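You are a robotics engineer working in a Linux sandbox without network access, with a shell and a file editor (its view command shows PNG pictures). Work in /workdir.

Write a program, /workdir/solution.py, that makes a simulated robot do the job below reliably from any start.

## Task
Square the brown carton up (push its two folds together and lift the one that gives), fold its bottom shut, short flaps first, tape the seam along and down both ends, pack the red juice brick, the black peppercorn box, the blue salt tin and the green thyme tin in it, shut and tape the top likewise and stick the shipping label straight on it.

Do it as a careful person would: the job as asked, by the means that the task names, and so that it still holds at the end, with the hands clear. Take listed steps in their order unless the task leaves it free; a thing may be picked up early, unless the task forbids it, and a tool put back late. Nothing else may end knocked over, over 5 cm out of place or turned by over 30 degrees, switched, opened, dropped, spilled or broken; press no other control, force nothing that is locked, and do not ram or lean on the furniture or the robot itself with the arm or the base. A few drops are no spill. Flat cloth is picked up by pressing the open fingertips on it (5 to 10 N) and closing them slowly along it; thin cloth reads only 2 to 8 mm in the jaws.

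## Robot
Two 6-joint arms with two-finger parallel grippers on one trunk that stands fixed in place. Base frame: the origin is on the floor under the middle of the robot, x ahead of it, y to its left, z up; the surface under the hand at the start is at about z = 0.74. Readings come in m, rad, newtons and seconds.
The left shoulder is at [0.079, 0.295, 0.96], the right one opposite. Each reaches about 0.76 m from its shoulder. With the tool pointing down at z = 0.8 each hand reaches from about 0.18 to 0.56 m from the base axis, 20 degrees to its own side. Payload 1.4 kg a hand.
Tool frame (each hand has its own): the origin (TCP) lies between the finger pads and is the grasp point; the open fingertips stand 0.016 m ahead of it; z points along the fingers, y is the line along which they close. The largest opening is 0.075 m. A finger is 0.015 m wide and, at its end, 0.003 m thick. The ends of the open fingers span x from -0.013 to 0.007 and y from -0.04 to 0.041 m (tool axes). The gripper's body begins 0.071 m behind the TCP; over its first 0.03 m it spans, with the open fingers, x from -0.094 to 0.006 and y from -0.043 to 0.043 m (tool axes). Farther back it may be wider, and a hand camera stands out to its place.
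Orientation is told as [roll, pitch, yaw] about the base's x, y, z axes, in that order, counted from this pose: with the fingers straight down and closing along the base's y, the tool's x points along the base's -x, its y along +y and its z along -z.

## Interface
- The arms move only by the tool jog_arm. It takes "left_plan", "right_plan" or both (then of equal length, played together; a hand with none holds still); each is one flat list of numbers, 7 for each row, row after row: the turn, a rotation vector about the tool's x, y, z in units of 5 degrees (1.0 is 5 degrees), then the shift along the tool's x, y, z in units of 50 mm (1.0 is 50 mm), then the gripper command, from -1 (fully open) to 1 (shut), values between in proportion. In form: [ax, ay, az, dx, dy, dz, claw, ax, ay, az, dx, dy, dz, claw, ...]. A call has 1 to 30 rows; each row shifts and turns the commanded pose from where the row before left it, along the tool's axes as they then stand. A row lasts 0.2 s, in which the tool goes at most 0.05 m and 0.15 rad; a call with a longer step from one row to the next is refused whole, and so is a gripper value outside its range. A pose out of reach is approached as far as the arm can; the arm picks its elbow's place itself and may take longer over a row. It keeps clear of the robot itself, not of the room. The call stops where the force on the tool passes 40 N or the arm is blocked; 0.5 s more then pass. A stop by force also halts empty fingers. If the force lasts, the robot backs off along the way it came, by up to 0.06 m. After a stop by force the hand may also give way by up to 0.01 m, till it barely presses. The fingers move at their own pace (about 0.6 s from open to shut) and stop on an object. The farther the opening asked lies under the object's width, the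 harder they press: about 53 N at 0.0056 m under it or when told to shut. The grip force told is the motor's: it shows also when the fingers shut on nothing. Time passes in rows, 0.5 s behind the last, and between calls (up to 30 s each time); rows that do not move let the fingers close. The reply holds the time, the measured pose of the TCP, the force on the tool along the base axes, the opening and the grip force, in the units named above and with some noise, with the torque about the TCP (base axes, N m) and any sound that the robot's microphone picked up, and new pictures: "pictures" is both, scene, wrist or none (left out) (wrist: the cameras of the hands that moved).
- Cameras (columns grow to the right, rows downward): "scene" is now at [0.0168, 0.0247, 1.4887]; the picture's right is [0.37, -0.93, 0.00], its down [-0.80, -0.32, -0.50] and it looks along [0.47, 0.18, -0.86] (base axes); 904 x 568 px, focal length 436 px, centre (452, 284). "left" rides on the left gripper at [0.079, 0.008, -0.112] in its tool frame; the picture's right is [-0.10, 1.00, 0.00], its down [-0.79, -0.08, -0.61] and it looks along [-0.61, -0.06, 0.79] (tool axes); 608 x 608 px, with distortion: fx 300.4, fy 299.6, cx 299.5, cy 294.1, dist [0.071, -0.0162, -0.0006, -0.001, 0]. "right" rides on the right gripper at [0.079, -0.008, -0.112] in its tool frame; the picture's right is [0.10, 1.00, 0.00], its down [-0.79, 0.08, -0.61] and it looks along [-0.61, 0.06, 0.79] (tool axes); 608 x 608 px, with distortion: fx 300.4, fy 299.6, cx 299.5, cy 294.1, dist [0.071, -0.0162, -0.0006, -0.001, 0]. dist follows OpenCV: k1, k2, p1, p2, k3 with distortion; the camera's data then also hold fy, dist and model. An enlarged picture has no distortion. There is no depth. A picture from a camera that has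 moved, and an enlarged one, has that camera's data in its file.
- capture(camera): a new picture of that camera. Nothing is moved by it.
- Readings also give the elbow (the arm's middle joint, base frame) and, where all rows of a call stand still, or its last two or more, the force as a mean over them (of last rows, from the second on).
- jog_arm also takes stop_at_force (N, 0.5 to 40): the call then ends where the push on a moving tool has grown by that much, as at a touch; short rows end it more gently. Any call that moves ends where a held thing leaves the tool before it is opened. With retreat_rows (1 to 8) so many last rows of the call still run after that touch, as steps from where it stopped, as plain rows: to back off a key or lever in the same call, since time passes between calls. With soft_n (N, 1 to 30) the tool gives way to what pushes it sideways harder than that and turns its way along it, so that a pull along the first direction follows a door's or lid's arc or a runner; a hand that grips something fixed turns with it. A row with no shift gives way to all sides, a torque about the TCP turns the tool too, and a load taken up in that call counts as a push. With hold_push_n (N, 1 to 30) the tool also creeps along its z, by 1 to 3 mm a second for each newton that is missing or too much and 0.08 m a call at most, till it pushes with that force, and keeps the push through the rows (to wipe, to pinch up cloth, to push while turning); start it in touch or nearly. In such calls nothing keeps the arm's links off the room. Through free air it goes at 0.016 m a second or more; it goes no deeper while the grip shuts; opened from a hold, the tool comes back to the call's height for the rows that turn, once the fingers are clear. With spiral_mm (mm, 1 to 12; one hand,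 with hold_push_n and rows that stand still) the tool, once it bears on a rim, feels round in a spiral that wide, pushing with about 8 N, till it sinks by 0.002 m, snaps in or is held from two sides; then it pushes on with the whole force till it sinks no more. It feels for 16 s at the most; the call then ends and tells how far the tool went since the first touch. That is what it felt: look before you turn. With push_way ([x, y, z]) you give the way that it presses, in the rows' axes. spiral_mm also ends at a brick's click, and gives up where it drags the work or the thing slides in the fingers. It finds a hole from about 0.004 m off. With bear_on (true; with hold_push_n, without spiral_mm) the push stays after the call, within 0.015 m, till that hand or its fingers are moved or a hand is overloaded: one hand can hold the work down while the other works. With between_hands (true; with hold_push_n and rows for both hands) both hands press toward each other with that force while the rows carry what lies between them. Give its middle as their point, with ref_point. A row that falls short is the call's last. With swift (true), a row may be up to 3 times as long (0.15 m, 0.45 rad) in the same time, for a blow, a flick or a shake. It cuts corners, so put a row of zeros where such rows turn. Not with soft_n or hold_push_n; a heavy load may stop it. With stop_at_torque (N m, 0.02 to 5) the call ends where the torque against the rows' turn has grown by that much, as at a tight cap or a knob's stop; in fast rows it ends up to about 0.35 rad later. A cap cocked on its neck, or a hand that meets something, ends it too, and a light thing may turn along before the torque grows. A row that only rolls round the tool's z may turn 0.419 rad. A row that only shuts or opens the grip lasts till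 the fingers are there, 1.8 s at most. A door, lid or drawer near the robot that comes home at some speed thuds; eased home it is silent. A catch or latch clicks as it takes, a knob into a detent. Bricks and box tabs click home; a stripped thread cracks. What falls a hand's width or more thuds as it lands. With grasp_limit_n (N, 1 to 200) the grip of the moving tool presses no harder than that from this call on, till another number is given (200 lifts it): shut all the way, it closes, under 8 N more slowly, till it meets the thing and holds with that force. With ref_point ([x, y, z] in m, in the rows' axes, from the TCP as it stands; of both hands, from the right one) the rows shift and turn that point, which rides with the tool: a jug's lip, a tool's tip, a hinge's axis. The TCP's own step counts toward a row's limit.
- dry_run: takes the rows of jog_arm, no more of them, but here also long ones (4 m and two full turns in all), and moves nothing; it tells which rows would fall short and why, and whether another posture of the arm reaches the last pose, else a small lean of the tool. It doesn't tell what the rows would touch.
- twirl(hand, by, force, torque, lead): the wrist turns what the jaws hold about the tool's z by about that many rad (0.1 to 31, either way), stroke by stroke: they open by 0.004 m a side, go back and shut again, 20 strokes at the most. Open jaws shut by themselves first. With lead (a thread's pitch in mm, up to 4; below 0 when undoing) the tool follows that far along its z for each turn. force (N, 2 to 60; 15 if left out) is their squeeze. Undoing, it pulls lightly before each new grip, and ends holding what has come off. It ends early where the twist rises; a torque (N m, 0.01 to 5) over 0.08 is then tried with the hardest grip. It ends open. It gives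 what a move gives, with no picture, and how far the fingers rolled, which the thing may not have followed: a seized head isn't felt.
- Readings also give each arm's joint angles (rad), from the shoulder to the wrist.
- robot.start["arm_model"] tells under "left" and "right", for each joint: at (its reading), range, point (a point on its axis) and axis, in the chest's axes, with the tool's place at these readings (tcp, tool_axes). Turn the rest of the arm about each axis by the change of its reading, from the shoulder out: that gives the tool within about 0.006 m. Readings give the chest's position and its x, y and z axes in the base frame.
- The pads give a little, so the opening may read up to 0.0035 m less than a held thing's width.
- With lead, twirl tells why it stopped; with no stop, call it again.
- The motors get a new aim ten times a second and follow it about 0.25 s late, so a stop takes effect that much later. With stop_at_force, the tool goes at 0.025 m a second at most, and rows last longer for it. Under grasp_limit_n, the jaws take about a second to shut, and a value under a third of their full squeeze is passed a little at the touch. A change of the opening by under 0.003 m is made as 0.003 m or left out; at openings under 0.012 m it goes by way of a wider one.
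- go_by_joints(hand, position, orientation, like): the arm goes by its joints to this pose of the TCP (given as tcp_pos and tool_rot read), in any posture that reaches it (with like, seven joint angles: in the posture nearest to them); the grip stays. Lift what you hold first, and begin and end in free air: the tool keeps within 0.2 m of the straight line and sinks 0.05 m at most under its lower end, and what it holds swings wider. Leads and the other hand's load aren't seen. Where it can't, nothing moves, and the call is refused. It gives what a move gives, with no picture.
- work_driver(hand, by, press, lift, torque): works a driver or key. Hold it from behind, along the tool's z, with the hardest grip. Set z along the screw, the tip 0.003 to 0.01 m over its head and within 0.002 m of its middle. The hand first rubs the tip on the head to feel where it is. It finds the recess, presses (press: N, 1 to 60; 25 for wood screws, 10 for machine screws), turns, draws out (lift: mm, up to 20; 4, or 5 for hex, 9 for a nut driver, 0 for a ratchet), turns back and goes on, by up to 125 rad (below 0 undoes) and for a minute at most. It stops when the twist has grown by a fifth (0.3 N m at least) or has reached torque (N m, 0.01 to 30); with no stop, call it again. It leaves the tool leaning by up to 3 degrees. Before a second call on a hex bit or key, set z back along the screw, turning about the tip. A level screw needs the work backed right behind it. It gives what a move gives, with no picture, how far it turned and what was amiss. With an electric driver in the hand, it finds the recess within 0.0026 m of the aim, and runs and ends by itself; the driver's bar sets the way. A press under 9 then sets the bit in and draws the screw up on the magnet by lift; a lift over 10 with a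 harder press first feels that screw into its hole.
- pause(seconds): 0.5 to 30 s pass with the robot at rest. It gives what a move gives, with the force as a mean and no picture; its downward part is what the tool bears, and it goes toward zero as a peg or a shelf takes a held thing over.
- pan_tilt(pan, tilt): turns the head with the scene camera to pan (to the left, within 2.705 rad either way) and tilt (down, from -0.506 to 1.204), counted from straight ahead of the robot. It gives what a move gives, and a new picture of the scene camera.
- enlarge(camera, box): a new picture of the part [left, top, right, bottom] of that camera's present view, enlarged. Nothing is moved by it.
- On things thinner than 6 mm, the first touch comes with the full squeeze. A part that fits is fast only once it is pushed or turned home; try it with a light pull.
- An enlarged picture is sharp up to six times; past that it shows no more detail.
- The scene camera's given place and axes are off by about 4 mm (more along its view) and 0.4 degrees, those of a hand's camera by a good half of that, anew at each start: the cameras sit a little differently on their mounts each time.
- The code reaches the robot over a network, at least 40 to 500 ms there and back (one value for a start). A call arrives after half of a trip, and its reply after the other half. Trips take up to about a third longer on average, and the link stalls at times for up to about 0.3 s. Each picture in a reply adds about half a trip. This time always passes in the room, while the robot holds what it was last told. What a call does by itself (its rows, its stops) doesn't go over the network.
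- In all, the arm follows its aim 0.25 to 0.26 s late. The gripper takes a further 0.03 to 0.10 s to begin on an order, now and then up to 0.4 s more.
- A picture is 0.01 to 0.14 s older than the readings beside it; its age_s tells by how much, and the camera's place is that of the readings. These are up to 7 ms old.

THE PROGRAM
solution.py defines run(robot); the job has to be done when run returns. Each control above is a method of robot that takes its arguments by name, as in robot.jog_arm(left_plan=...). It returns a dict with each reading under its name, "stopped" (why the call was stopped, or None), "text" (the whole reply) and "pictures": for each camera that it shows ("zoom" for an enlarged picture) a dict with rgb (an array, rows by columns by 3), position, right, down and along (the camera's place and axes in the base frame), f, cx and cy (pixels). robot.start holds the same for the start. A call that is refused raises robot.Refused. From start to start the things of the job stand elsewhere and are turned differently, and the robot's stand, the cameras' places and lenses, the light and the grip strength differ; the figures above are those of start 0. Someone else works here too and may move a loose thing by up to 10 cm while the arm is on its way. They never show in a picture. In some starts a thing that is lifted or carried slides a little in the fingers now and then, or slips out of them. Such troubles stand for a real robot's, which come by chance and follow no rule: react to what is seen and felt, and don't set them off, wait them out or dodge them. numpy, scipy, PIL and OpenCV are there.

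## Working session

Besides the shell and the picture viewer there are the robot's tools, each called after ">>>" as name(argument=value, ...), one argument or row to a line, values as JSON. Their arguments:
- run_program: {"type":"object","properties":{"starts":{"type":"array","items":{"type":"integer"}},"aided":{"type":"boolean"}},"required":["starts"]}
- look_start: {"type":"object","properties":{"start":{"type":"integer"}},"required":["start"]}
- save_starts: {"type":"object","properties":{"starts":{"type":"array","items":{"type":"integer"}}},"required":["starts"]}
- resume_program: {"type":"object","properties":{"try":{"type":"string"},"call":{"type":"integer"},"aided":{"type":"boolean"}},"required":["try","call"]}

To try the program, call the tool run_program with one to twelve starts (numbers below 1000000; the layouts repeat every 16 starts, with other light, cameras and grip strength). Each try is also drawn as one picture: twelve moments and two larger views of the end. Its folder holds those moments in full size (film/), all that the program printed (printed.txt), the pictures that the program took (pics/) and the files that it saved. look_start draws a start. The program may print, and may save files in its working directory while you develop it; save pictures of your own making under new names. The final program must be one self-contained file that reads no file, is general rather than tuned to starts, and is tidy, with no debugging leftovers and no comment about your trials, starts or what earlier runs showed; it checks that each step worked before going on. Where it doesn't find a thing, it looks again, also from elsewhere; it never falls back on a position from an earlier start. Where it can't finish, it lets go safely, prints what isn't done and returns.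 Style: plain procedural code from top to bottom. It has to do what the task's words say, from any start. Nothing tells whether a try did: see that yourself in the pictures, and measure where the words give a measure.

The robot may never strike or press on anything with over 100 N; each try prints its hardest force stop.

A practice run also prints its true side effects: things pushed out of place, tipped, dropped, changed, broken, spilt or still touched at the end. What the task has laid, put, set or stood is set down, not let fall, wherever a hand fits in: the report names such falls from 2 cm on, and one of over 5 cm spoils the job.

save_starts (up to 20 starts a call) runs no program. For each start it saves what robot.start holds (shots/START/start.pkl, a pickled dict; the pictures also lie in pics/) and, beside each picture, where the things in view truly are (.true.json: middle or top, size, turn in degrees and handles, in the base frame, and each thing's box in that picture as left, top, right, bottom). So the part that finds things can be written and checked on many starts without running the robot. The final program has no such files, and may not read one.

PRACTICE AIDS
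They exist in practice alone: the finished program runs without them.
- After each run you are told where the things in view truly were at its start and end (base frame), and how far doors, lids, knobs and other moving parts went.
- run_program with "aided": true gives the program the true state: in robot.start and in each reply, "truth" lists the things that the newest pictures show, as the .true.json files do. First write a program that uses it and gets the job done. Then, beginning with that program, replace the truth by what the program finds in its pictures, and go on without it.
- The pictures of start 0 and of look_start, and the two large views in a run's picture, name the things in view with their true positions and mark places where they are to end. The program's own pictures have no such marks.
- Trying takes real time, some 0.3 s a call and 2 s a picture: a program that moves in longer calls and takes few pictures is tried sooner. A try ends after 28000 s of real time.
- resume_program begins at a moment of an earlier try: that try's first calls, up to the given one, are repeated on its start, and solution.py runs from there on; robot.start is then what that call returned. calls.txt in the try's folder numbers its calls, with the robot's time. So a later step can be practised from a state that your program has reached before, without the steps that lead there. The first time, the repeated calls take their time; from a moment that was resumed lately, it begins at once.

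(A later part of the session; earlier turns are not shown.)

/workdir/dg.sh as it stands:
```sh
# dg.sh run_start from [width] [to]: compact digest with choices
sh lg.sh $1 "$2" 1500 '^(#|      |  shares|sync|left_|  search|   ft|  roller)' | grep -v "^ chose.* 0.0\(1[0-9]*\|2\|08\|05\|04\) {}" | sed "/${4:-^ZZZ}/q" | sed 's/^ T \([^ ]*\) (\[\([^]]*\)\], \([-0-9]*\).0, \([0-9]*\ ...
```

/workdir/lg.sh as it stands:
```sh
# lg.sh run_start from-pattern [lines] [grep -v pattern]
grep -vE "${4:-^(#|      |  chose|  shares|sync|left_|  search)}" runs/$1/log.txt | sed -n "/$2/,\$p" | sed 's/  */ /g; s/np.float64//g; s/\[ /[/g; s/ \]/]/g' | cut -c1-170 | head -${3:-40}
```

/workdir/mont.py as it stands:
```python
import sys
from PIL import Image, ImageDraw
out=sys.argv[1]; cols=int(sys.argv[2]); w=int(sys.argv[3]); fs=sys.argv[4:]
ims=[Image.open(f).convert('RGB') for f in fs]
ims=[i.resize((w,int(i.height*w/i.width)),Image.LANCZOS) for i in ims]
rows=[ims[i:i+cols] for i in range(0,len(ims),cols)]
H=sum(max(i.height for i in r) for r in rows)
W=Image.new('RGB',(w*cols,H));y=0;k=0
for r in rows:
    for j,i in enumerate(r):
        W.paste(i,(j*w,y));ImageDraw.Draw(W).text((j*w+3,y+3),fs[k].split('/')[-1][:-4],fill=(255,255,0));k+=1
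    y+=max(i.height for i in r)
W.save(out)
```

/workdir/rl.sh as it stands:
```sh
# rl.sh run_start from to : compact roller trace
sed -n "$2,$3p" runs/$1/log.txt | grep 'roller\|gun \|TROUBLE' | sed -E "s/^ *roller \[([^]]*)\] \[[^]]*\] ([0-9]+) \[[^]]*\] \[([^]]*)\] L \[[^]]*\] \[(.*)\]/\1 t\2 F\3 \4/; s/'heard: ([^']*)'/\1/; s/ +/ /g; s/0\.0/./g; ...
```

```bash
cd /workdir && cat > t2.py <<'EOF'
import re,glob,sys
for f in sorted(glob.glob('runs/10[12]_start*/log.txt')):
    L=[l for l in open(f) if l.startswith('  roller') or 'gun lifted' in l]
    rows=[];cur=None
    for l in L:
        if 'gun lifted' in l: 
            cur=[];rows.append(cur);continue
        m=re.match(r'  roller \[([^]]*)\] \[([^]]*)\] (\d+) \[([^]]*)\] \[([^]]*)\] L \[[^]]*\] \[(.*)\]',l)
        p=[float(a) for a in m[1].split()];F=[float(a) for a in m[4].split()];h=m[6]
        face='F' if F[0]>5.5 else 'T' if F[2]<-5.5 else 'N' if F[0]<-5.5 else 'C' if F[0]==-4 else '_'
        cur.append((face,'S' if 'snap' in h else 'r' if 'rip' in h else '.'))
    for cur in rows:
        if not cur: continue
        s='';last=None
        for face,c in cur:
            if face!=last: s+=' '+face*(face!='_')
            last=face;s+=c if face!='_' or c!='.' else ''
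        print(f[5:16],' '.join(s.split()))
EOF
python t2.py
```

```text
101_start32 Fr.r..r. Trrr..rrrr.rrrr.r Nrrr. C.S
101_start32 F..... T................. N...r C.S
101_start32 F...... T.............. N...r C.S
101_start32 F...... T............... N...r C.S
101_start32 F...... T.............. N...r C.S
101_start33 Fr.r..r. Trrr..rrrrrr.rrr. Nrrr. C.S
101_start33 Frr...r. Trrr..rrrrrrr.rr. NrrrS
101_start35 F....... T.................. N.... C....
101_start37 Fr...r.r r T.rr..rrr.rrrr.r. Nrrr. C.S
101_start37 Fr..r..r. Tr.r.rrrrrr.rrr. NrrS
101_start38 Fr..r..r Trrr.rrrrrrrr.r Nrrr C.S
101_start38 Fr..r..r. Trrr..rr.rrrrr.r N... C.S
101_start39 Fr..r..r r T.rr..r.rrr.rrr.r Nrrr C.S
101_start42 Fr.r..r. Trrr..rrrr.rrrr.r.. Nr.r. C.S
101_start42 FS TS.
101_start42 Fr..r..r. Trrr..rrrrrr.rrr. Nrrr CS
101_start43 Frr...r Trrr.rr.rrrrrr.. Nrrr. C.S
101_start43 Fr.r..r. Tr.r.rrrrr.rrr. Nrrr CS
101_start44 Fr.r..r. Trrr.rrrrrrr.rr.. Nrrr. C.S
101_start44 Fr.r..r. Trrr..rr.rrrr.rr NrrrS
101_start45 F........ T....
101_start45 Fr..r.r. r T.rr..rrrrr.rrr.r. Nrrr. C.S
101_start46 Fr..r..r Trrr..rrrr.rrrr.r. Nrrr. C.S
101_start46 Fr..r..r Trrr.rr.rrrrrr. Nrr.. C.S
101_start47 Fr..r..r Trrr..rrrrrrr.rr. Nrrr. C.S
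101_start47 Fr..r..r. Trrr..rrrrrrrrr. Nrrr C.S
102_start48 F.r..r.. r T.r...rrr.rr.rrr Nrrr C.S
102_start49 Frr....r. Trrr.rr.rrrrrr.....................
102_start49 Fr.r..r Trrr..rrr.rr...r.r.r. Nrr.. CS
102_start51 Fr...r.r. Trr.r.rrrrr.rrr.r Nrrr. C.S
102_start52 Fr..r..r. Trrr..rr.rrrrrr. Nrrr. C.S
102_start52 Fr.r.r. Trr.r.rrrr.rrrr.r NrrrS
102_start53 Fr.r..r. Trrr..rrrr.rrr.rr Nrrr. C.S
102_start53 Fr.r..r. Tr.r..rrrr.rrrr.r.. NrrrS
102_start54 Fr..r..r Trrr..rrrrrr.rr.. Nrrr. C.S
102_start54 Fr..r..r. Trr.r.rrr.rrrrr.r NrrS
102_start54 Fr..r...r Trr.r.rrrr.rrrr.r NrrS
102_start54 Fr.r...r. r T.rr..rrr.rrrrr.r NrrS
102_start54 Fr..r..r Trrr..rrrrr.rrrr. Nrr. C.S
102_start55 Frr...r. Trrr.rrrrrr.rrr.. Nrrr. C.S
102_start58 Frr...r. Trrr..rrrrrrr.rr Nrrr. C.S
102_start58 Fr.r..r Tr.r..rrrrr.rrr.r. Nrrr CS
102_start58 Fr.r..r. Trrrr..r.rrr.rrr. Nrrr CS
102_start58 Fr.r..r. Trrr..rr.rrr.rrr. Nrrr CS
102_start58 Fr.r..r. Trrr..rrrrrr.rrr. NrrrS
102_start59 Fr..r..r Trrr..rrrrr.rrrr. Nrrr. C.S
102_start60 Fr..r..r. Trrr..rrrr.rrrr.r.. Nrrr. C.S
102_start60 FS TS.
102_start60 Fr.r..r Tr.r...r.rrrr.rr. NrrrS
102_start60 Fr..r.r. Trrr.r.rrrrrr.rr. Nrrr CS
102_start60 Fr.r..r. Trrrr..rr.rrrr.r NrrrS
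102_start61 Frr...r. Trr.r.rrrr.rrrr.r.. Nrrr. CS
102_start61 Fr.r..r Trr..r.rrrr.rrr. N... CS
102_start61 Fr.r..r. Trr..rrrrr.rrrr.. N.r. CS
102_start61 Fr.r..r. Tr.r..rrrr.rrr.rr. Nr.S
102_start61 Fr.r..r Trr..rrrrr.rrrr. Nr.S
102_start62 Fr...r..r r T.r.r.rr.rrr.rrr.r. Nrrr. C.S
102_start62 Fr..r..r Trr.r.rrr.rr.rrr.r NrrS
```

```bash
cd /workdir && sed -n 1680,1730p runs/102_start60/log.txt | grep -v '^   T\|^       l\|chose' | cut -c1-200; grep -n "heard" runs/102_start60/log.txt | grep -v "roller\|^[0-9]*:#.*|" | cut -c1-140 | grep -v "o=0.021. heard: rip$" | head; grep -n "heard" runs/101_start42/log.txt | grep -v "roller\|^[0-9]*:#.*|" | cut -c1-140 | grep -v "o=0.021. heard: rip$" | head
```

```text
#910 t=1424.0 l p=[ 0.3651 -0.0132  0.9306] F=[ 0.6  0.1 -1.2] o=0.0747
#911 t=1425.0 l p=[ 0.3719 -0.0208  0.9219] F=[ 1.3 -0.1 -3.2] o=0.0747
#912 t=1425.9 l p=[ 0.3717 -0.0152  0.913 ] F=[ 0.7  0.1 -2.1] o=0.0747
#913 t=1427.0 l p=[ 0.3665 -0.0129  0.894 ] F=[ 0.3 -0.5 -2.7] o=0.0747
#914 t=1428.2 l p=[ 0.3653 -0.013   0.8798] F=[ 0.5 -0.1 -6.4] o=0.0637
#915 t=1429.5 l p=[ 0.3641 -0.0111  0.8632] F=[ 0.4  0.1 -9.2] o=0.0497
#916 t=1431.1 l p=[ 0.3619 -0.0117  0.8472] F=[  0.4  -0.  -15.6] o=0.0432
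#917 t=1437.9 r p=[ 0.5845 -0.1757  1.0415] F=[ 1.7  1.6 -0.2] o=0.0219
#918 t=1439.2 r p=[ 0.5966 -0.1078  0.9906] F=[ 2.5  2.4 -0.3] o=0.0219
#919 t=1440.2 r p=[ 0.5899 -0.0956  0.9802] F=[ 0.1 -0.7  1.3] o=0.0219
#920 t=1441.3 r p=[ 0.5848 -0.096   0.9989] F=[ 0.1 -0.3  0.3] o=0.0219
#921 t=1443.5 r p=[ 0.5706 -0.0903  0.9881] F=[-9.  -1.2 -1.8] o=0.0219 | l p=[ 0.3649 -0.0104  0.8477] F=[  4.5  -2.1 -15.6] o=0.0435 heard: rip, snap, rip
  roller [-0.115 -0.    -0.051] [-0.12   0.    -0.047] 3 [6. 0. 0.] [4.6 1.4 0.6] L [ 0.077 -0.003 -0.004] ['heard: rip, snap, rip']
#922 t=1445.4 r p=[ 0.5709 -0.09    0.9874] F=[-1.3 -0.9  1. ] o=0.0219 | l p=[ 0.3626 -0.0113  0.8473] F=[  0.8  -0.1 -15.6] o=0.0435
  roller [-0.12  -0.001 -0.052] [-0.115 -0.    -0.051] 3 [0.5 0.  1.5] [0.4 1.2 2.1] L [ 0.079 -0.001 -0.004] []
#923 t=1447.4 r p=[ 0.57   -0.0918  1.047 ] F=[-1.5 -1.7  1. ] o=0.0219 | l p=[ 0.3621 -0.0116  0.8473] F=[  0.4   0.2 -15.5] o=0.0435
  roller [-0.117  0.004  0.008] [-0.115  0.     0.022] 3 [0. 0. 0.] [0.2 2.  2.7] L [ 0.079 -0.001 -0.004] []
#924 t=1448.5 r p=[ 0.5677 -0.0914  1.0537] F=[-1.9 -1.7  1.9] o=0.0219 | l p=[ 0.3632 -0.0103  0.8471] F=[  0.9   0.6 -15.4] o=0.0435
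  roller [-0.114  0.004  0.015] [-0.115  0.     0.022] 3 [0.4 1.  2.5] [0.4 1.9 3.4] L [ 0.079 -0.002 -0.004] []
#925 t=1449.3 r p=[ 0.5672 -0.0905  1.0615] F=[-1.7 -1.2  2. ] o=0.0219 | l p=[ 0.3634 -0.01    0.8472] F=[  1.1   0.7 -15.5] o=0.0435
  roller [-0.115  0.001  0.022] [-0.115  0.     0.022] 3 [0.6 1.1 3.5] [0.5 1.2 3.1] L [ 0.079 -0.003 -0.004] []
#926 t=1450.5 r p=[ 0.5487 -0.081   1.0557] F=[ 0.3 -0.1  0.2] o=0.0219 | l p=[ 0.362  -0.0118  0.8473] F=[  0.4   0.2 -15.5] o=0.0435
  roller [-0.093  0.002  0.017] [-0.093  0.     0.02 ] 3 [0. 0. 0.] [-0.2  0.3  0.5] L [ 0.079 -0.    -0.004] []
#927 t=1452.4 r p=[ 0.5481 -0.0803  1.0538] F=[ 1.2  1.  -6.1] o=0.0219 | l p=[ 0.3621 -0.0118  0.8472] F=[  0.4   0.2 -15.5] o=0.0435 heard: snap, rip
  roller [-0.094 -0.001  0.014] [-0.093  0.     0.011] 3 [ 0.  0. -6.] [-0.2 -0.3 -6.9] L [ 0.079 -0.    -0.004] ['heard: snap, rip']
#928 t=1453.5 r p=[ 0.5475 -0.0811  1.0527] F=[ 1.6  1.2 -8. ] o=0.0219
  roller [-0.093  0.001  0.013] [-0.094 -0.001  0.014] 3 [-0. -0. -8.] [-0.1  0.2 -8.3] L [ 0.079 -0.    -0.004] []
#929 t=1454.9 l p=[ 0.365 -0.011  0.85 ] F=[ 0.7 -0.2 -0.3] o=0.0437
#930 t=1456.4 l p=[ 0.3487 -0.0044  0.9023] F=[-0.4  0.8  3.3] o=0.0437
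#931 t=1459.3 l p=[0.3188 0.3738 1.1417] F=[ 0.  -0.3 -0.3] o=0.0437
TROUBLE the tape has torn
#932 t=1460.1 l p=[0.3173 0.373  1.1406] F=[0.3 0.  0.1] o=0.0557
#933 t=1469.0 r p=[ 0.3032 -0.396   0.8308] F=[-1.2 -0.4  2. ] o=0.0219 heard: rip
1825:#980 t=1538.3 l p=[0.3179 0.375  1.1407] F=[ 0.  -0.2  0. ] o=0.0437 heard: rip
1887:#1005 t=1576.6 r p=[0.1958 0.0801 1.0213] F=[-1.6 -2.1  0.9] o=0.0219 heard: snap
2052:#1081 t=1698.7 r p=[0.212  0.0661 1.0449] F=[-0.5 -1.4  1. ] o=0.0219 heard: snap
2216:#1157 t=1816.3 r p=[0.1969 0.0806 1.0207] F=[-1.  -1.5  0.9] o=0.0219 heard: snap
1617:#874 t=1436.8 r p=[0.2364 0.052  1.0457] F=[-4.4 -5.4  2. ] o=0.0217 heard: snap
```

```bash
cd /workdir && sh rl.sh 102_start49 640 750 3000; sed -n 700,860p runs/102_start49/log.txt | grep -E "^   T|measured|TROUBLE|STEP|move|shares" | uniq | cut -c1-180
```

```text
-.89 .05 .14 t3 F-0.3 -0.2 0.8 |-.88 .06 .06 t3 F-0.1 -0.5 -5.8 rip|-.69 .04 .06 t3 F 0.4 -0.8 -6.6 rip|-.54 .03 .06 t3 F 0.3 -1. -6.2 rip|-.54 .05 .05 t3 F-0.1 -0.5 -8. |-.35 .03 .06 t3 F 0.4 -0.8 -6.6 rip|-.14 .02 .06 t10 F-0.1 -1. -6.9 rip|.02 .02 .06 t18 F-0.3 -1.2 -6.6 |.18 .02 .06 t24 F-0.5 -1.5 -6.5 rip| .33 -0. .06 t30 F-0.6 -1.5 -6. rip|.49 0. .06 t36 F-1. -1.9 -6.3 rip| .65 -0. .07 t42 F-1.5 -2.4 -6.4 rip|.81 .02 .07 t48 F-2.4 -3.1 -6.2 rip|.9 .05 .07 t52 F-1.7 -1.9 -5. rip|.93 .06 .08 t52 F-2.2 -2.5 -5.7 |.92 .06 .08 t52 F-1.7 -1.9 -5.3 |.92 .06 .08 t52 F-1.7 -1.9 -5.4 |.92 .06 .08 t52 F-1.8 -2. -5.5 |.92 .06 .08 t52 F-1.8 -2. -5.5 |.92 .06 .08 t52 F-1.9 -2. -5.5 |.92 .06 .08 t52 F-1.6 -1.8 -5.2 |.92 .06 .08 t52 F-1.7 -1.8 -5.3 |.92 .06 .08 t52 F-1.7 -1.9 -5.3 |.92 .06 .08 t52 F-2.1 -2.3 -5.7 |.91 .06 .08 t52 F-1.5 -1.5 -5. |.92 .06 .08 t52 F-1.9 -2.1 -5.6 |.92 .06 .08 t52 F-1.6 -1.7 -5.2 |.92 .06 .08 t52 F-1.8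 -2. -5.5 |.92 .06 .08 t52 F-1.9 -2.1 -5.6 |.92 .06 .08 t52 F-1.6 -1.7 -5.2 |.92 .06 .08 t52 F-1.7 -2. -5.5 |.92 .06 .08 t52 F-1.7 -2. -5.5 |.92 .06 .08 t52 F-1.8 -2. -5.5 |.92 .06 .08 t52 F-1.8 -2. -5.5 |.92 .06 .08 t52 F-1.8 -2. -5.5 |TROUBLE the roller is stuck|

   T  ([0.373, -0.122, 0.869], -25.0, 90) bbf:90 fbf:90 lbf:90 lw:89 rbf:90
TROUBLE the roller is stuck
  shares [0.8  0.73]
  == measured 0.80 front wall err [ 1. -1. -1.] K [ 0.408 -0.054  0.868] long axis 155.3 skew 88.7 [[90, 90, 84, 90], [6, -1, 0, 0]]
   T  ([0.373, -0.122, 0.869], -25.0, 90) fbf:90 lbf:90 rbf:90
STEP placed_step 430 686
STEP <lambda> 430 686
  move left [ 0.42  -0.045  0.868] 160 -0.56
TROUBLE the flap is not in the hand
  shares [0.32 0.32]
  == measured 0.98 front wall err [ 1. -0. -1.] K [ 0.401 -0.085  0.868] long axis 145.4 skew 88.6 [[82, 90, 84, 90], [2, 0, 1, 0]]
   T  ([0.355, -0.147, 0.869], -35.0, 90) bbf:90 fbf:90 lbf:90 rbf:90 rw:89
STEP <lambda> 444 703
  move left [ 0.42  -0.045  0.868] 160 -0.57
TROUBLE the flap is not in the hand
  shares [0.97 0.97]
  == measured 0.97 front wall err [ 1. -0. -1.] K [ 0.388 -0.114  0.868] long axis 136.2 skew 88.6 [[82, 90, 84, 90], [2, 0, 0, 0]]
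   T  ([0.333, -0.168, 0.869], -44.0, 90) bbf:90 fbf:90 lbf:90 rbf:90 rw:89
STEP <lambda> 455 724
  move left [ 0.42  -0.045  0.868] 160 -0.58
TROUBLE the flap is not in the hand
  shares [0.98 0.98]
  == measured 0.98 front wall err [ 1. -0. -1.] K [ 0.372 -0.141  0.868] long axis 126.4 skew 88.6 [[81, 90, 83, 90], [2, 0, -1, 0]]
   T  ([0.309, -0.185, 0.869], -54.0, 90) bbf:90 fbf:90 lbf:90 rbf:90 rw:89
STEP <lambda> 466 742
TROUBLE the hands cannot reach that
  shares [0.97 0.97]
  == measured 0.97 front wall err [ 0. -0. -1.] K [ 0.372 -0.141  0.868] long axis 126.4 skew 88.6 [[81, 90, 83, 90], [2, 0, -1, 0]]
   T  ([0.309, -0.185, 0.869], -54.0, 90) bbf:90 fbf:90 lbf:90 rbf:90 rw:89
TROUBLE the hands cannot reach that
STEP carry_gun 471 746
```

```bash
cd /workdir && sh dg.sh 102_start55 'BEGIN turning' 170 | head -70; ls runs/102_start55/fit_6*.jpg
```

```text
BEGIN turning the carton over 577 982|STEP tip_over 577 982| tip [.43 -.02] 1|1 .375,-.148,.874 -18,92 b:90 f:90 f^5 l:90 r:90|2 .429,-.102,.873 -5,91 b:90 b^2 f:90 f^5 l

runs/102_start55/fit_602.jpg
runs/102_start55/fit_628.jpg
runs/102_start55/fit_640.jpg
runs/102_start55/fit_654.jpg
runs/102_start55/fit_669.jpg
runs/102_start55/fit_685.jpg
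runs/102_start55/fit_690.jpg
runs/102_start55/fit_695.jpg
```

```bash
cd /workdir && sed -n 1135,1256p runs/102_start55/log.txt | grep -v '^       l\|^left_\|^right_' | cut -c1-170 | head -75; python mont.py /tmp/m.png 3 600 runs/102_start55/fit_602.jpg runs/102_start55/fit_628.jpg runs/102_start55/fit_640.jpg runs/102_start55/fit_654.jpg runs/102_start55/fit_669.jpg runs/102_start55/fit_685.jpg
```

```text
#621 t=1054.7 l p=[0.4877 0.0798 0.8833] F=[-1.1 -0.2 -0.2] o=0.0400 | r p=[ 0.4795 -0.0797  0.8868] F=[-0.4  1.1 -1.3] o=0.0400
   T -2 ([0.415, -0.081, 0.856], 71.0, 93) bbf:90 fbf:90 ftf:5 rw:90
#622 t=1056.0 l p=[0.4856 0.1079 0.8807] F=[-0.7  0.4  0.6] o=0.0400 | r p=[ 0.4742 -0.1051  0.883 ] F=[ 0.3 -0.8 -0.4] o=0.0400
#623 t=1059.6 l p=[0.2808 0.3355 1.2058] F=[ 0.6 -0.3 -0.4] o=0.0400
#624 t=1063.3 r p=[ 0.3178 -0.3743  1.1444] F=[-1.3  0.3  1.3] o=0.0400
  shares [0.69 0.58]
  == measured 0.69 front wall err [74.  3. -0.] K [ 0.486 -0.     0.849] long axis -115.8 skew 90.0 [[90, 90, 90, 90], [1, -1, 1, -4]]
   T  ([0.414, -0.08, 0.849], 91.0, 90) rw:90
MARK tipped 629
  search 0.72 price 0.00
  search 0.72 price 0.00
STEP <lambda> 629 1063
  chose left [1, 30, 0, -1] -1.0047 {'reach': ((-0.05), 2, [-1.1, 0.6, 1.3, 1.0, 0.5, 2.1]), 'carton': ((0.001), 1)}
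  chose right [1, 75, 0.05, 1] 0.008 {'plate': ((0.008), 0), 'self': ((0.01), 0)}
  chose left [-1, 105, 0, -1] -1.0613 {'reach': ((-0.61), 6, [-0.9, 1.1, 0.2, 2.1, 0.9, -1.5]), 'carton': ((-0.0), 4)}
  chose right [1, 90, 0, -1] 0.012 {}
  chose left [-1, 30, 0, 1] -1.0246 {'reach': ((-0.25), 2, [-0.9, 0.1, 2.0, 0.8, 0.4, 2.3]), 'plate': ((0.011), 9), 'carton': ((0.001), 1), 'self': ((0.003), 10)}
  chose right [-1, 75, 0.025, -1] 0.0054 {'reach': ((0.06), 8, [0.8, 0.2, 1.9, 1.0, -0.3, -2.0]), 'plate': ((0.006), 0), 'carton': ((0.005), 6), 'self': ((0.008), 0)}
  chose left [-1, 90, 0, 1] -1.2075 {'reach': ((-2.07), 6, [-1.0, 1.4, 0.2, 2.0, 0.6, -1.7]), 'table': ((-0.071), 0), 'plate': ((-0.057), 0), 'carton': ((-0.011), 5), 'se
  chose right [-1, 90, 0, 1] -1.065 {'reach': ((-0.65), 3, [0.8, 1.3, 2.6, -2.2, -0.5, 1.3]), 'table': ((-0.07), 0), 'plate': ((-0.057), 0), 'carton': ((-0.005), 9), 'sel
  move right [ 0.435 -0.045  0.795] 160 0.9
#630 t=1076.2 r p=[0.34  0.061 0.958] F=[-1.7 -1.   1.6] o=0.0400
#631 t=1077.9 r p=[0.3886 0.0545 0.9578] F=[1.8 0.5 0.2] o=0.0400
#632 t=1078.8 r p=[0.3913 0.0524 0.9548] F=[1.5 0.4 0.4] o=0.0400
#633 t=1079.7 r p=[0.3914 0.0522 0.9549] F=[1.2 0.4 0.6] o=0.0400
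#634 t=1080.9 r p=[0.3923 0.052  0.9584] F=[ 0.7  0.  -0. ] o=0.0000
TROUBLE the flap is not in the hand
#635 t=1081.8 l p=[0.2819 0.3333 1.2052] F=[-0.4 -0.3  0.4] o=0.0518
#636 t=1083.1 r p=[0.3919 0.0526 0.9595] F=[ 0.3  0.1 -0.2] o=0.0118
  chose right [1, 1] 0.005 {}
#637 t=1084.6 r p=[0.3528 0.0537 1.0007] F=[-3.5 -1.5  0.2] o=0.0118
#638 t=1085.7 l p=[0.229  0.3326 1.2414] F=[-0.5 -2.   0.3] o=0.0518
#639 t=1089.4 r p=[ 0.3172 -0.3736  1.1428] F=[-1.4  0.9  1.7] o=0.0118
  shares [0.78 0.78]
  == measured 0.78 front wall err [ 73. -11.  -0.] K [ 0.51  -0.014  0.849] long axis -126.2 skew 90.0 [[90, 90, 90, 90], [0, -1, 2, -3]]
   T  ([0.424, -0.079, 0.849], 80.0, 90) rw:90
STEP <lambda> 641 1089
  chose left [1, 30, 0, -1] -1.0292 {'reach': ((-0.29), 2, [-1.0, 0.5, 1.5, 0.9, 0.4, 2.4]), 'carton': ((0.001), 1)}
  chose right [1, 75, 0.05, 1] 0.0108 {'reach': ((0.11), 10, [0.9, 0.8, 0.8, 1.4, -0.3, -1.9])}
  chose left [-1, 105, 0, -1] -1.0538 {'reach': ((-0.54), 6, [-0.9, 1.1, 0.2, 2.1, 1.0, -1.5]), 'carton': ((0.0), 4)}
  chose right [1, 90, 0, -1] 0.012 {}
  chose left [-1, 30, 0, 1] -1.0559 {'reach': ((-0.56), 2, [-0.7, 0.1, 2.0, 0.6, 0.3, 2.6]), 'plate': ((0.011), 9), 'carton': ((0.001), 1), 'self': ((0.003), 10)}
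  chose right [-1, 75, 0.025, -1] 0.0052 {'reach': ((0.06), 8, [0.8, 0.2, 1.9, 1.0, -0.3, -2.0]), 'carton': ((0.005), 6)}
  chose left [-1, 90, 0, 1] -1.1965 {'reach': ((-1.96), 6, [-1.0, 1.3, 0.2, 2.0, 0.7, -1.6]), 'table': ((-0.064), 0), 'plate': ((-0.009), 3), 'carton': ((-0.008), 6), 'bl
  chose right [-1, 90, 0, 1] -1.0532 {'reach': ((-0.53), 3, [0.9, 1.2, 2.5, -2.1, -0.7, 1.3]), 'table': ((-0.074), 0), 'plate': ((-0.044), 0), 'carton': ((-0.005), 9), 'b
  move right [ 0.435 -0.045  0.795] 160 0.9
#642 t=1095.2 r p=[0.3724 0.0677 0.9559] F=[ 1.9 -0.2 -0.1] o=0.0400
#643 t=1096.9 r p=[0.4229 0.058  0.9585] F=[ 1.9  0.3 -1.1] o=0.0400
#644 t=1097.7 r p=[0.4261 0.0565 0.953 ] F=[ 0.9 -0.1 -0.6] o=0.0400
#645 t=1098.6 r p=[0.4261 0.0561 0.9531] F=[ 0.1 -0.4 -0. ] o=0.0400
#646 t=1099.6 r p=[0.4262 0.056  0.9528] F=[ 0.  -0.4 -0. ] o=0.0000
TROUBLE the flap is not in the hand
#647 t=1100.5 l p=[0.2293 0.3294 1.2418] F=[0.  0.2 0.1] o=0.0636
#648 t=1101.9 r p=[0.4265 0.0582 0.9585] F=[-0.1 -0.1 -0.9] o=0.0118
  chose right [1, 1] 0.005 {}
#649 t=1103.3 r p=[0.3889 0.0686 0.9957] F=[-3.4 -1.2 -1.3] o=0.0118
#650 t=1107.0 r p=[ 0.3197 -0.3782  1.1445] F=[-1.5  0.8  1.9] o=0.0118
  shares [0.66 0.66]
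  == measured 0.67 front wall err [ 70. -23.  -0.] K [ 0.53  -0.031  0.849] long axis -135.9 skew 90.0 [[90, 90, 90, 90], [0, -1, 1, -3]]
   T  ([0.435, -0.081, 0.849], 70.0, 90) rw:90
STEP <lambda> 655 1107
  chose left [1, 30, 0, -1] -1.0513 {'reach': ((-0.51), 2, [-1.0, 0.4, 1.6, 0.7, 0.3, 2.6]), 'carton': ((0.001), 1)}
  chose right [1, 75, 0.05, 1] 0.0089 {'reach': ((0.09), 10, [0.9, 0.8, 0.8, 1.4, -0.3, -1.9])}
  chose left [1, 90, 0, -1] -1.03 {'reach': ((-0.3), 6, [-1.0, 0.9, 0.7, 1.8, 0.7, -1.6])}
  chose right [1, 90, 0.05, -1] 0.0038 {'reach': ((0.04), 0, [1.2, 0.5, 2.2, -0.7, -1.5, 1.9])}
  chose left [-1, 30, 0, 1] -1.0825 {'reach': ((-0.83), 2, [-0.6, 0.2, 1.9, 0.6, 0.2, 2.9]), 'plate': ((0.011), 9), 'carton': ((0.001), 1), 'self': ((0.003), 10)}
  chose right [-1, 75, 0.025, -1] 0.0053 {'reach': ((0.06), 8, [0.8, 0.2, 1.9, 1.0, -0.3, -2.0]), 'carton': ((0.005), 6)}
  chose left [-1, 90, 0, 1] -1.1866 {'reach': ((-1.87), 7, [-0.9, 1.3, 0.2, 1.9, 0.4, -1.8]), 'table': ((-0.06), 0), 'plate': ((-0.001), 3), 'carton': ((-0.008), 6), 'blu
  chose right [-1, 90, 0, 1] -1.0494 {'reach': ((-0.49), 10, [0.4, 1.1, 0.2, 1.8, 0.0, -0.8]), 'table': ((-0.09), 0), 'plate': ((-0.04), 0), 'carton': ((-0.006), 8), 'blu
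  move right [ 0.435 -0.045  0.795] 160 0.64
#656 t=1120.0 r p=[ 0.3679 -0.0541  0.8927] F=[-1.2 -0.4  0.8] o=0.0400
#657 t=1121.7 r p=[ 0.4129 -0.0655  0.8854] F=[ 1.9 -0.2 -1.7] o=0.0400
#658 t=1122.5 r p=[ 0.4134 -0.0697  0.8795] F=[ 1.1 -0.2 -1.1] o=0.0400
#659 t=1123.4 r p=[ 0.411  -0.0734  0.8761] F=[ 0.  -0.2 -0.4] o=0.0400
#660 t=1124.4 r p=[ 0.4108 -0.0735  0.8758] F=[-0.1 -0.3 -0.4] o=0.0000
```

View /tmp/m.png

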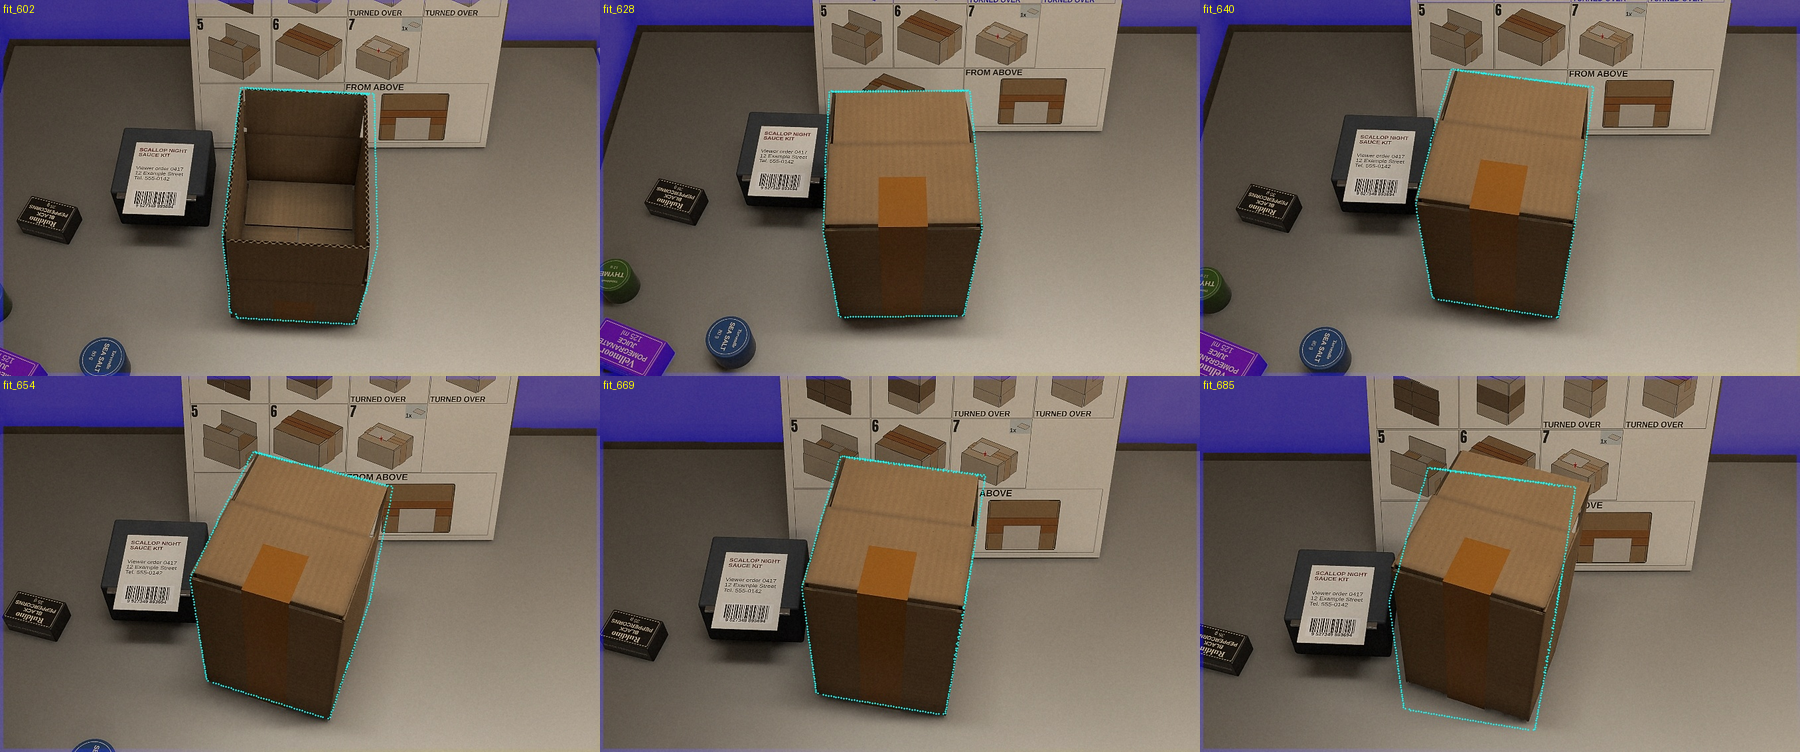

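```bash
cd /workdir && n=$(grep -n "BEGIN turning" runs/102_start55/log.txt | cut -d: -f1); sed -n "$n,1136p" runs/102_start55/log.txt | grep -v '^       l\|^left_\|^right_' | cut -c1-170 | head -48; for r in 101_start33 101_start37 102_start52 102_start53 102_start54 102_start58; do n=$(grep -n "BEGIN turning" runs/$r/log.txt | cut -d: -f1); sed -n "$n,$((n+75))p" runs/$r/log.txt | grep '^   T' | head -13 | sed -E 's/^ *T //; s/\) .*//' | tr '\n' '|'; echo; done
```

```text
BEGIN turning the carton over 577 982
STEP tip_over 577 982
  search 1 price 0.05
  chose left [150] 0.012 {}
  chose right [140] 0.012 {}
  tip [ 0.43 -0.02] 1
#578 t=986.9 l p=[0.4116 0.0396 0.865 ] F=[-1.4  2.1  1.2] o=0.0400
#579 t=991.1 r p=[ 0.3269 -0.164   0.8583] F=[-1.3  0.1  0.3] o=0.0400
#580 t=992.2 l p=[0.3975 0.0276 0.8581] F=[0.  0.8 0.6] o=0.0400
#581 t=993.0 l p=[0.3996 0.0279 0.8568] F=[0.1 0.3 0.5] o=0.0400
#582 t=994.1 r p=[ 0.3244 -0.1443  0.861 ] F=[-0.3 -0.8 -0. ] o=0.0400
#583 t=995.0 r p=[ 0.3273 -0.1459  0.8584] F=[-2.  -2.8 -0. ] o=0.0400
#584 t=997.0 l p=[0.3922 0.015  0.8573] F=[ 0.1 -7.3 -0.9] o=0.0396 | r p=[ 0.3434 -0.1389  0.865 ] F=[ 2.6  8.2 -1.6] o=0.0400
   T 1 ([0.375, -0.148, 0.874], -18.0, 92) bbf:90 fbf:90 ftf:5 lbf:90 lw:90 rbf:90
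#585 t=999.5 l p=[0.4105 0.059  0.8574] F=[-4.1 -1.2  1.5] o=0.0400 | r p=[ 0.3959 -0.0982  0.8634] F=[ 1.5  8.  -1.6] o=0.0400
   T 2 ([0.429, -0.102, 0.873], -5.0, 91) bbf:90 btf:2 fbf:90 ftf:5 lbf:90 lw:90 rbf:90
#586 t=1000.4 l p=[0.4084 0.0591 0.8577] F=[-3.7 -5.2  0.8] o=0.0400 | r p=[ 0.3961 -0.0972  0.8624] F=[ 1.1  9.7 -1.3] o=0.0400
   T 2 ([0.43, -0.101, 0.872], -4.0, 91) bbf:90 fbf:90 ftf:5 lbf:90 lw:90 rbf:90
#587 t=1001.6 l p=[0.4065 0.0595 0.8723] F=[-3.5 -5.   1.5] o=0.0400 | r p=[ 0.3949 -0.0975  0.8765] F=[ 0.7  8.7 -0.3] o=0.0400
   T 3 ([0.429, -0.1, 0.885], -4.0, 91) bbf:90 fbf:90 ftf:5 lbf:90 lw:90 rbf:90
#588 t=1002.9 l p=[0.4022 0.0615 0.8976] F=[-3.2 -5.6  1.9] o=0.0400 | r p=[ 0.3932 -0.0964  0.9002] F=[-2.4  4.4  1.7] o=0.0400
   T 4 ([0.429, -0.099, 0.9], -3.0, 90) bbf:90 fbf:90 ftf:5 lbf:90 lw:90 rbf:90
#589 t=1004.2 l p=[0.4022 0.0621 0.9164] F=[-2.2 -6.1  2.5] o=0.0400 | r p=[ 0.3931 -0.0962  0.9204] F=[-1.   5.5  2.8] o=0.0400
   T 5 ([0.428, -0.098, 0.912], -4.0, 91) bbf:90 fbf:90 ftf:5 lbf:90 lw:90 rbf:90
#590 t=1005.5 l p=[0.405  0.0619 0.931 ] F=[-2.2 -7.1  1.7] o=0.0400 | r p=[ 0.3983 -0.0967  0.9382] F=[-1.2  7.2  0.8] o=0.0400
   T 6 ([0.413, -0.1, 0.899], -13.0, 92) bbf:90 fbf:90 ftf:5 lbf:90 lw:90 rbf:90
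#591 t=1007.0 l p=[0.4078 0.0608 0.929 ] F=[-0.6 -8.3  2.3] o=0.0400 | r p=[ 0.4046 -0.0972  0.938 ] F=[-0.3  8.3  0.5] o=0.0400
   T 7 ([0.405, -0.101, 0.896], -148.0, 93) bbf:90 fbf:90 ftf:5 lbf:90 lw:90 rbf:90
#592 t=1008.3 l p=[0.4128 0.0597 0.9186] F=[-1.1 -7.8  1.6] o=0.0400 | r p=[ 0.4111 -0.0989  0.9215] F=[0.4 9.2 0.8] o=0.0400
   T 8 ([0.401, -0.1, 0.881], -178.0, 91) bbf:90 fbf:90 ftf:5 lbf:90 lw:90 rbf:90 rw:90
#593 t=1009.7 l p=[0.4198 0.0585 0.8954] F=[-0.7 -8.1  1.5] o=0.0400 | r p=[ 0.419  -0.0994  0.8976] F=[-1.   8.9  0.8] o=0.0400
   T 9 ([0.399, -0.1, 0.861], -179.0, 91) bbf:90 fbf:90 ftf:5 lbf:90 lw:90 rbf:90 rw:90
#594 t=1010.8 l p=[0.4254 0.0571 0.8922] F=[-0.7 -9.9 -1.3] o=0.0400 | r p=[ 0.4207 -0.0999  0.8911] F=[ 0.6 11.7 -2.1] o=0.0400
   T 10 ([0.399, -0.1, 0.857], 177.0, 90) bbf:90 fbf:90 ftf:5 lbf:90 lw:90 rbf:90 rw:90
#595 t=1012.4 l p=[0.4264 0.0597 0.8846] F=[-0.  -1.  -0.9] o=0.0400 | r p=[ 0.4202 -0.1004  0.8835] F=[-0.4  1.6 -1.3] o=0.0400
   T -2 ([0.422, -0.1, 0.849], 177.0, 90) bbf:90 fbf:90 ftf:5 lbf:90 lw:90 rbf:90 rw:90
#596 t=1013.7 l p=[0.4265 0.087  0.8846] F=[-0.7  0.6 -0.4] o=0.0400 | r p=[ 0.4166 -0.1247  0.8828] F=[-1.2 -1.5  0.4] o=0.0400
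#597 t=1017.3 l p=[0.2818 0.3347 1.2042] F=[-0.3 -0.3  0. ] o=0.0400
#598 t=1021.0 r p=[ 0.3136 -0.3746  1.144 ] F=[-0.3  0.1  0.7] o=0.0400
  shares [0.16 0.12]
  == measured 0.67 front wall err [ 1. -1. 73.] K [ 0.49  -0.028  0.868] long axis 176.6 skew 90.0 [[90, 90, 90, 90], [2, -1, -2, 0]]
   T  ([0.484, -0.103, 0.795], 177.0, 90) ftf:5
STEP tip_over 603 1021
  search 0.73 price 0.09
  search 0.73 price 0.09
  chose left [170] 0.01 {'reach': ((0.1), 1, [-0.2, 0.9, 2.3, -1.4, -1.1, 1.5])}
  chose right [140] 0.012 {}
  tip [0.49 0.  ] 0.7267509385274854
1 ([0.405, -0.125, 0.873], -16.0, 92|2 ([0.431, -0.058, 0.874], 1.0, 92|2 ([0.432, -0.057, 0.872], 1.0, 91|3 ([0.433, -0.056, 0.886], 2.0, 91|4 ([0.431, -0.055, 0.904], 2.0, 91|5 ([0.432, -0.056, 0.912], 3.0, 90|6 ([0.433, -0.056, 0.922], 3.0, 89|7 ([0.433, -0.055, 0.913], 4.0, 89|8 ([0.432, -0.056, 0.894], 6.0, 89|9 ([0.432, -0.056, 0.868], 153.0, 90|10 ([0.436, -0.056, 0.85], 76.0, 89|-2 ([0.434, -0.056, 0.848], 92.0, 90| ([0.434, -0.056, 0.848], 92.0, 90|
1 ([0.393, -0.125, 0.871], -19.0, 91|2 ([0.427, -0.081, 0.87], -4.0, 90|2 ([0.427, -0.08, 0.869], -3.0, 90|3 ([0.425, -0.079, 0.88], -3.0, 90|4 ([0.425, -0.078, 0.895], -2.0, 88|5 ([0.422, -0.078, 0.904], -2.0, 89|6 ([0.421, -0.079, 0.914], -5.0, 91|7 ([0.42, -0.079, 0.908], -4.0, 90|8 ([0.418, -0.079, 0.89], -5.0, 90|9 ([0.417, -0.079, 0.865], -151.0, 91|10 ([0.42, -0.079, 0.849], 157.0, 90|-2 ([0.42, -0.079, 0.848], 86.0, 90| ([0.42, -0.079, 0.848], 86.0, 90|
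1 ([0.391, -0.104, 0.87], -21.0, 91|2 ([0.428, -0.06, 0.871], 2.0, 91|2 ([0.428, -0.059, 0.871], 3.0, 90|3 ([0.427, -0.059, 0.884], 3.0, 90|4 ([0.428, -0.056, 0.901], 4.0, 89|5 ([0.428, -0.056, 0.912], 4.0, 89|6 ([0.429, -0.056, 0.924], 4.0, 89|7 ([0.429, -0.057, 0.916], 5.0, 89|8 ([0.428, -0.056, 0.897], 8.0, 88|9 ([0.429, -0.055, 0.868], 93.0, 89|10 ([0.43, -0.055, 0.853], 86.0, 88|-2 ([0.429, -0.055, 0.848], 91.0, 87| ([0.429, -0.055, 0.848], 90.0, 87|
1 ([0.395, -0.124, 0.874], -19.0, 92|2 ([0.429, -0.079, 0.869], -3.0, 90|2 ([0.429, -0.078, 0.869], -3.0, 90|3 ([0.428, -0.078, 0.882], -3.0, 90|4 ([0.426, -0.077, 0.9], -3.0, 90|5 ([0.425, -0.077, 0.91], -3.0, 90|6 ([0.425, -0.079, 0.921], -6.0, 92|7 ([0.425, -0.078, 0.914], -6.0, 92|8 ([0.425, -0.079, 0.896], -10.0, 92|9 ([0.425, -0.079, 0.869], -82.0, 92|10 ([0.427, -0.079, 0.856], -84.0, 91|-2 ([0.426, -0.078, 0.848], 86.0, 88| ([0.426, -0.078, 0.848], 86.0, 88|
1 ([0.393, -0.128, 0.872], -14.0, 91|2 ([0.43, -0.081, 0.871], -1.0, 91|2 ([0.431, -0.08, 0.869], 0.0, 90|3 ([0.43, -0.079, 0.881], 1.0, 89|4 ([0.428, -0.078, 0.897], 2.0, 88|5 ([0.428, -0.078, 0.908], 1.0, 89|6 ([0.428, -0.078, 0.919], 0.0, 90|7 ([0.427, -0.078, 0.91], 1.0, 89|8 ([0.426, -0.079, 0.893], 1.0, 90|9 ([0.425, -0.079, 0.865], 176.0, 90|10 ([0.43, -0.078, 0.85], 125.0, 88|-2 ([0.43, -0.078, 0.848], 89.0, 87| ([0.43, -0.078, 0.848], 89.0, 87|
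1 ([0.384, -0.096, 0.874], -20.0, 92|2 ([0.427, -0.077, 0.873], -2.0, 92|2 ([0.427, -0.077, 0.872], -2.0, 91|3 ([0.426, -0.077, 0.884], -1.0, 91|4 ([0.424, -0.076, 0.903], -1.0, 91|5 ([0.425, -0.077, 0.914], 0.0, 90|6 ([0.425, -0.077, 0.924], -1.0, 90|7 ([0.426, -0.078, 0.918], -1.0, 91|8 ([0.424, -0.077, 0.898], 0.0, 90|9 ([0.425, -0.077, 0.871], 146.0, 90|10 ([0.428, -0.077, 0.855], 79.0, 90|-2 ([0.426, -0.076, 0.848], 88.0, 87| ([0.426, -0.076, 0.848], 88.0, 87|
```

```bash
cd /workdir && sed -n 1085,1256p runs/102_start59/log.txt | grep -E "^   T|measured|TROUBLE|STEP|move|shares|MARK|BEGIN|chose" | uniq | cut -c1-170 | head -60; ls runs/102_start59/fit_6[4-9]*.jpg runs/102_start59/fit_7*.jpg
```

```text
   T green thyme tin ([0.402, -0.109, 0.795], 154.0, 90) bbf:90 fbf:90 ftf:6 lbf:90 lw:90 rbf:90 rw:90
  shares [0.87 0.87]
  == measured 0.87 front wall err [ 0.  1. -0.] K [ 0.436 -0.039  0.795] long axis -26.2 skew 90.0 [[90, 90, 90, 90], [6, 0, -47, -55]]
   T  ([0.402, -0.109, 0.795], 154.0, 90) ftf:6
MARK filled 628
STEP placed_step 628 1271
  chose right [1, 120, np.float64(0.06), 1] 0.012 {}
  chose left [(55, 40), 0, 0, -90] 0.008 {}
   T fold ([0.403, -0.109, 0.795], 154.0, 90) btf:-48 ftf:6 lbf:90 lw:90 rbf:90 rtf:-55 rw:90
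   T fold ([0.403, -0.109, 0.795], 154.0, 90) btf:-48 ftf:6 lbf:90 lw:90 rbf:90 rtf:-31 rw:90
   T fold ([0.403, -0.109, 0.795], 154.0, 90) btf:-48 ftf:6 lbf:90 lw:90 rbf:90 rtf:-19 rw:90
   T fold ([0.403, -0.109, 0.795], 154.0, 90) btf:-48 ftf:6 lbf:90 lw:90 rbf:90 rtf:-9 rw:90
   T fold ([0.403, -0.109, 0.795], 154.0, 90) btf:-48 ftf:6 lbf:90 lw:90 rbf:90 rtf:2 rw:90
   T fold ([0.409, -0.112, 0.795], 154.0, 90) btf:-48 ftf:6 lbf:90 lw:90 rbf:90 rtf:2 rw:90
   T fold ([0.415, -0.118, 0.795], 153.0, 90) btf:-48 ftf:6 lbf:90 ltf:2 lw:90 rbf:90 rtf:2 rw:90
  shares [0.81 0.74]
  == measured 0.81 front wall err [-1.  2. -0.] K [ 0.447 -0.048  0.795] long axis -27.6 skew 90.0 [[90, 90, 90, 90], [6, 0, -47, 0]]
   T  ([0.412, -0.118, 0.795], 152.0, 90) ftf:6
MARK s8 651
BEGIN folding the top 651 1313
STEP placed_step 651 1313
  chose left [-60, -0.04, 90, 0] -1.0738 {'reach': ((-0.74), 5, [-0.6, 1.5, 0.2, 2.3, -1.1, 1.5]), 'carton': ((-0.021), 3)}
  chose right [30, 0.02, -90, 0] 0.0097 {'carton': ((0.01), 5)}
TROUBLE the flap is not in the hand
  chose right [1, 0] 0.005 {}
  shares [0.78 0.78]
  == measured 0.78 front wall err [-1.  1. -0.] K [ 0.473 -0.056  0.795] long axis -29.4 skew 90.0 [[90, 90, 90, 90], [6, 0, -47, 0]]
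   T  ([0.436, -0.124, 0.795], 151.0, 90) ftf:6
STEP placed_step 662 1332
STEP <lambda> 662 1332
  chose left [-1, 45, 0.025, 1] 0.012 {}
  chose right [-1, 45, 0.025, 1] 0.012 {}
  chose left [1, 45, 0.05, 1] -1.1309 {'reach': ((-1.31), 0, [-0.4, 1.4, 0.2, 1.7, -0.8, -1.4]), 'carton': ((-0.014), 4)}
  chose right [-1, 45, 0.05, 1] 0.012 {}
  chose left [1, 45, 0, -1] 0.012 {}
  chose right [1, -15, 0.05, -1] -1.0493 {'reach': ((-0.49), 10, [1.2, 1.4, 1.2, -2.0, -1.3, -1.8]), 'carton': ((0.005), 8), 'self': ((0.01), 10)}
  chose left [-1, 45, 0.025, 1] 0.012 {}
  chose right [1, 45, 0.05, -1] 0.012 {}
  move left [ 0.435 -0.045  0.795] -25 1.0
   T down ([0.406, -0.115, 0.795], 156.0, 90) bbf:90 btf:-47 fbf:90 ftf:6 rbf:90 rtf:-28 rw:90
  shares [0.82 0.81]
  == measured 0.82 front wall err [-1.  2. -0.] K [ 0.437 -0.043  0.795] long axis -24.5 skew 90.0 [[90, 90, 90, 90], [5, 2, -46, 0]]
   T  ([0.406, -0.115, 0.795], 156.0, 90) ftf:6
  chose left [-60, -0.04, -90, 0] -1.0423 {'reach': ((-0.42), 5, [-0.5, 1.3, 0.7, 2.0, -1.1, -1.6]), 'carton': ((-0.032), 8)}
  chose right [30, 0.02, -90, 0] 0.0095 {'carton': ((0.009), 5)}
TROUBLE the flap is not in the hand
  chose right [1, 0.5] 0.005 {}
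  shares [0.79 0.33]
  == measured 0.79 front wall err [-1.  2. -0.] K [ 0.437 -0.043  0.795] long axis -24.5 skew 90.0 [[90, 90, 90, 90], [5, 2, -46, 0]]
   T  ([0.406, -0.115, 0.795], 156.0, 90) ftf:6
STEP placed_step 687 1373
  chose left [-60, -0.04, -90, 0] -1.0424 {'reach': ((-0.42), 5, [-0.5, 1.3, 0.7, 2.0, -1.1, -1.6]), 'carton': ((-0.032), 8)}
  chose right [30, 0.02, -90, 0] 0.0095 {'carton': ((0.009), 5)}
TROUBLE the flap is not in the hand
  chose right [1, 0.5] 0.005 {}
  shares [0.82 0.82]
  == measured 0.82 front wall err [-1.  2. -0.] K [ 0.437 -0.043  0.795] long axis -24.5 skew 90.0 [[90, 90, 90, 90], [5, 2, -46, 0]]
   T  ([0.406, -0.115, 0.795], 156.0, 90) ftf:6
STEP placed_step 699 1393
  chose left [-60, -0.04, -90, 0] -1.0423 {'reach': ((-0.42), 5, [-0.5, 1.3, 0.7, 2.0, -1.1, -1.6]), 'carton': ((-0.032), 8)}
runs/102_start59/fit_650.jpg
runs/102_start59/fit_661.jpg
runs/102_start59/fit_675.jpg
runs/102_start59/fit_686.jpg
runs/102_start59/fit_698.jpg
runs/102_start59/fit_711.jpg
```

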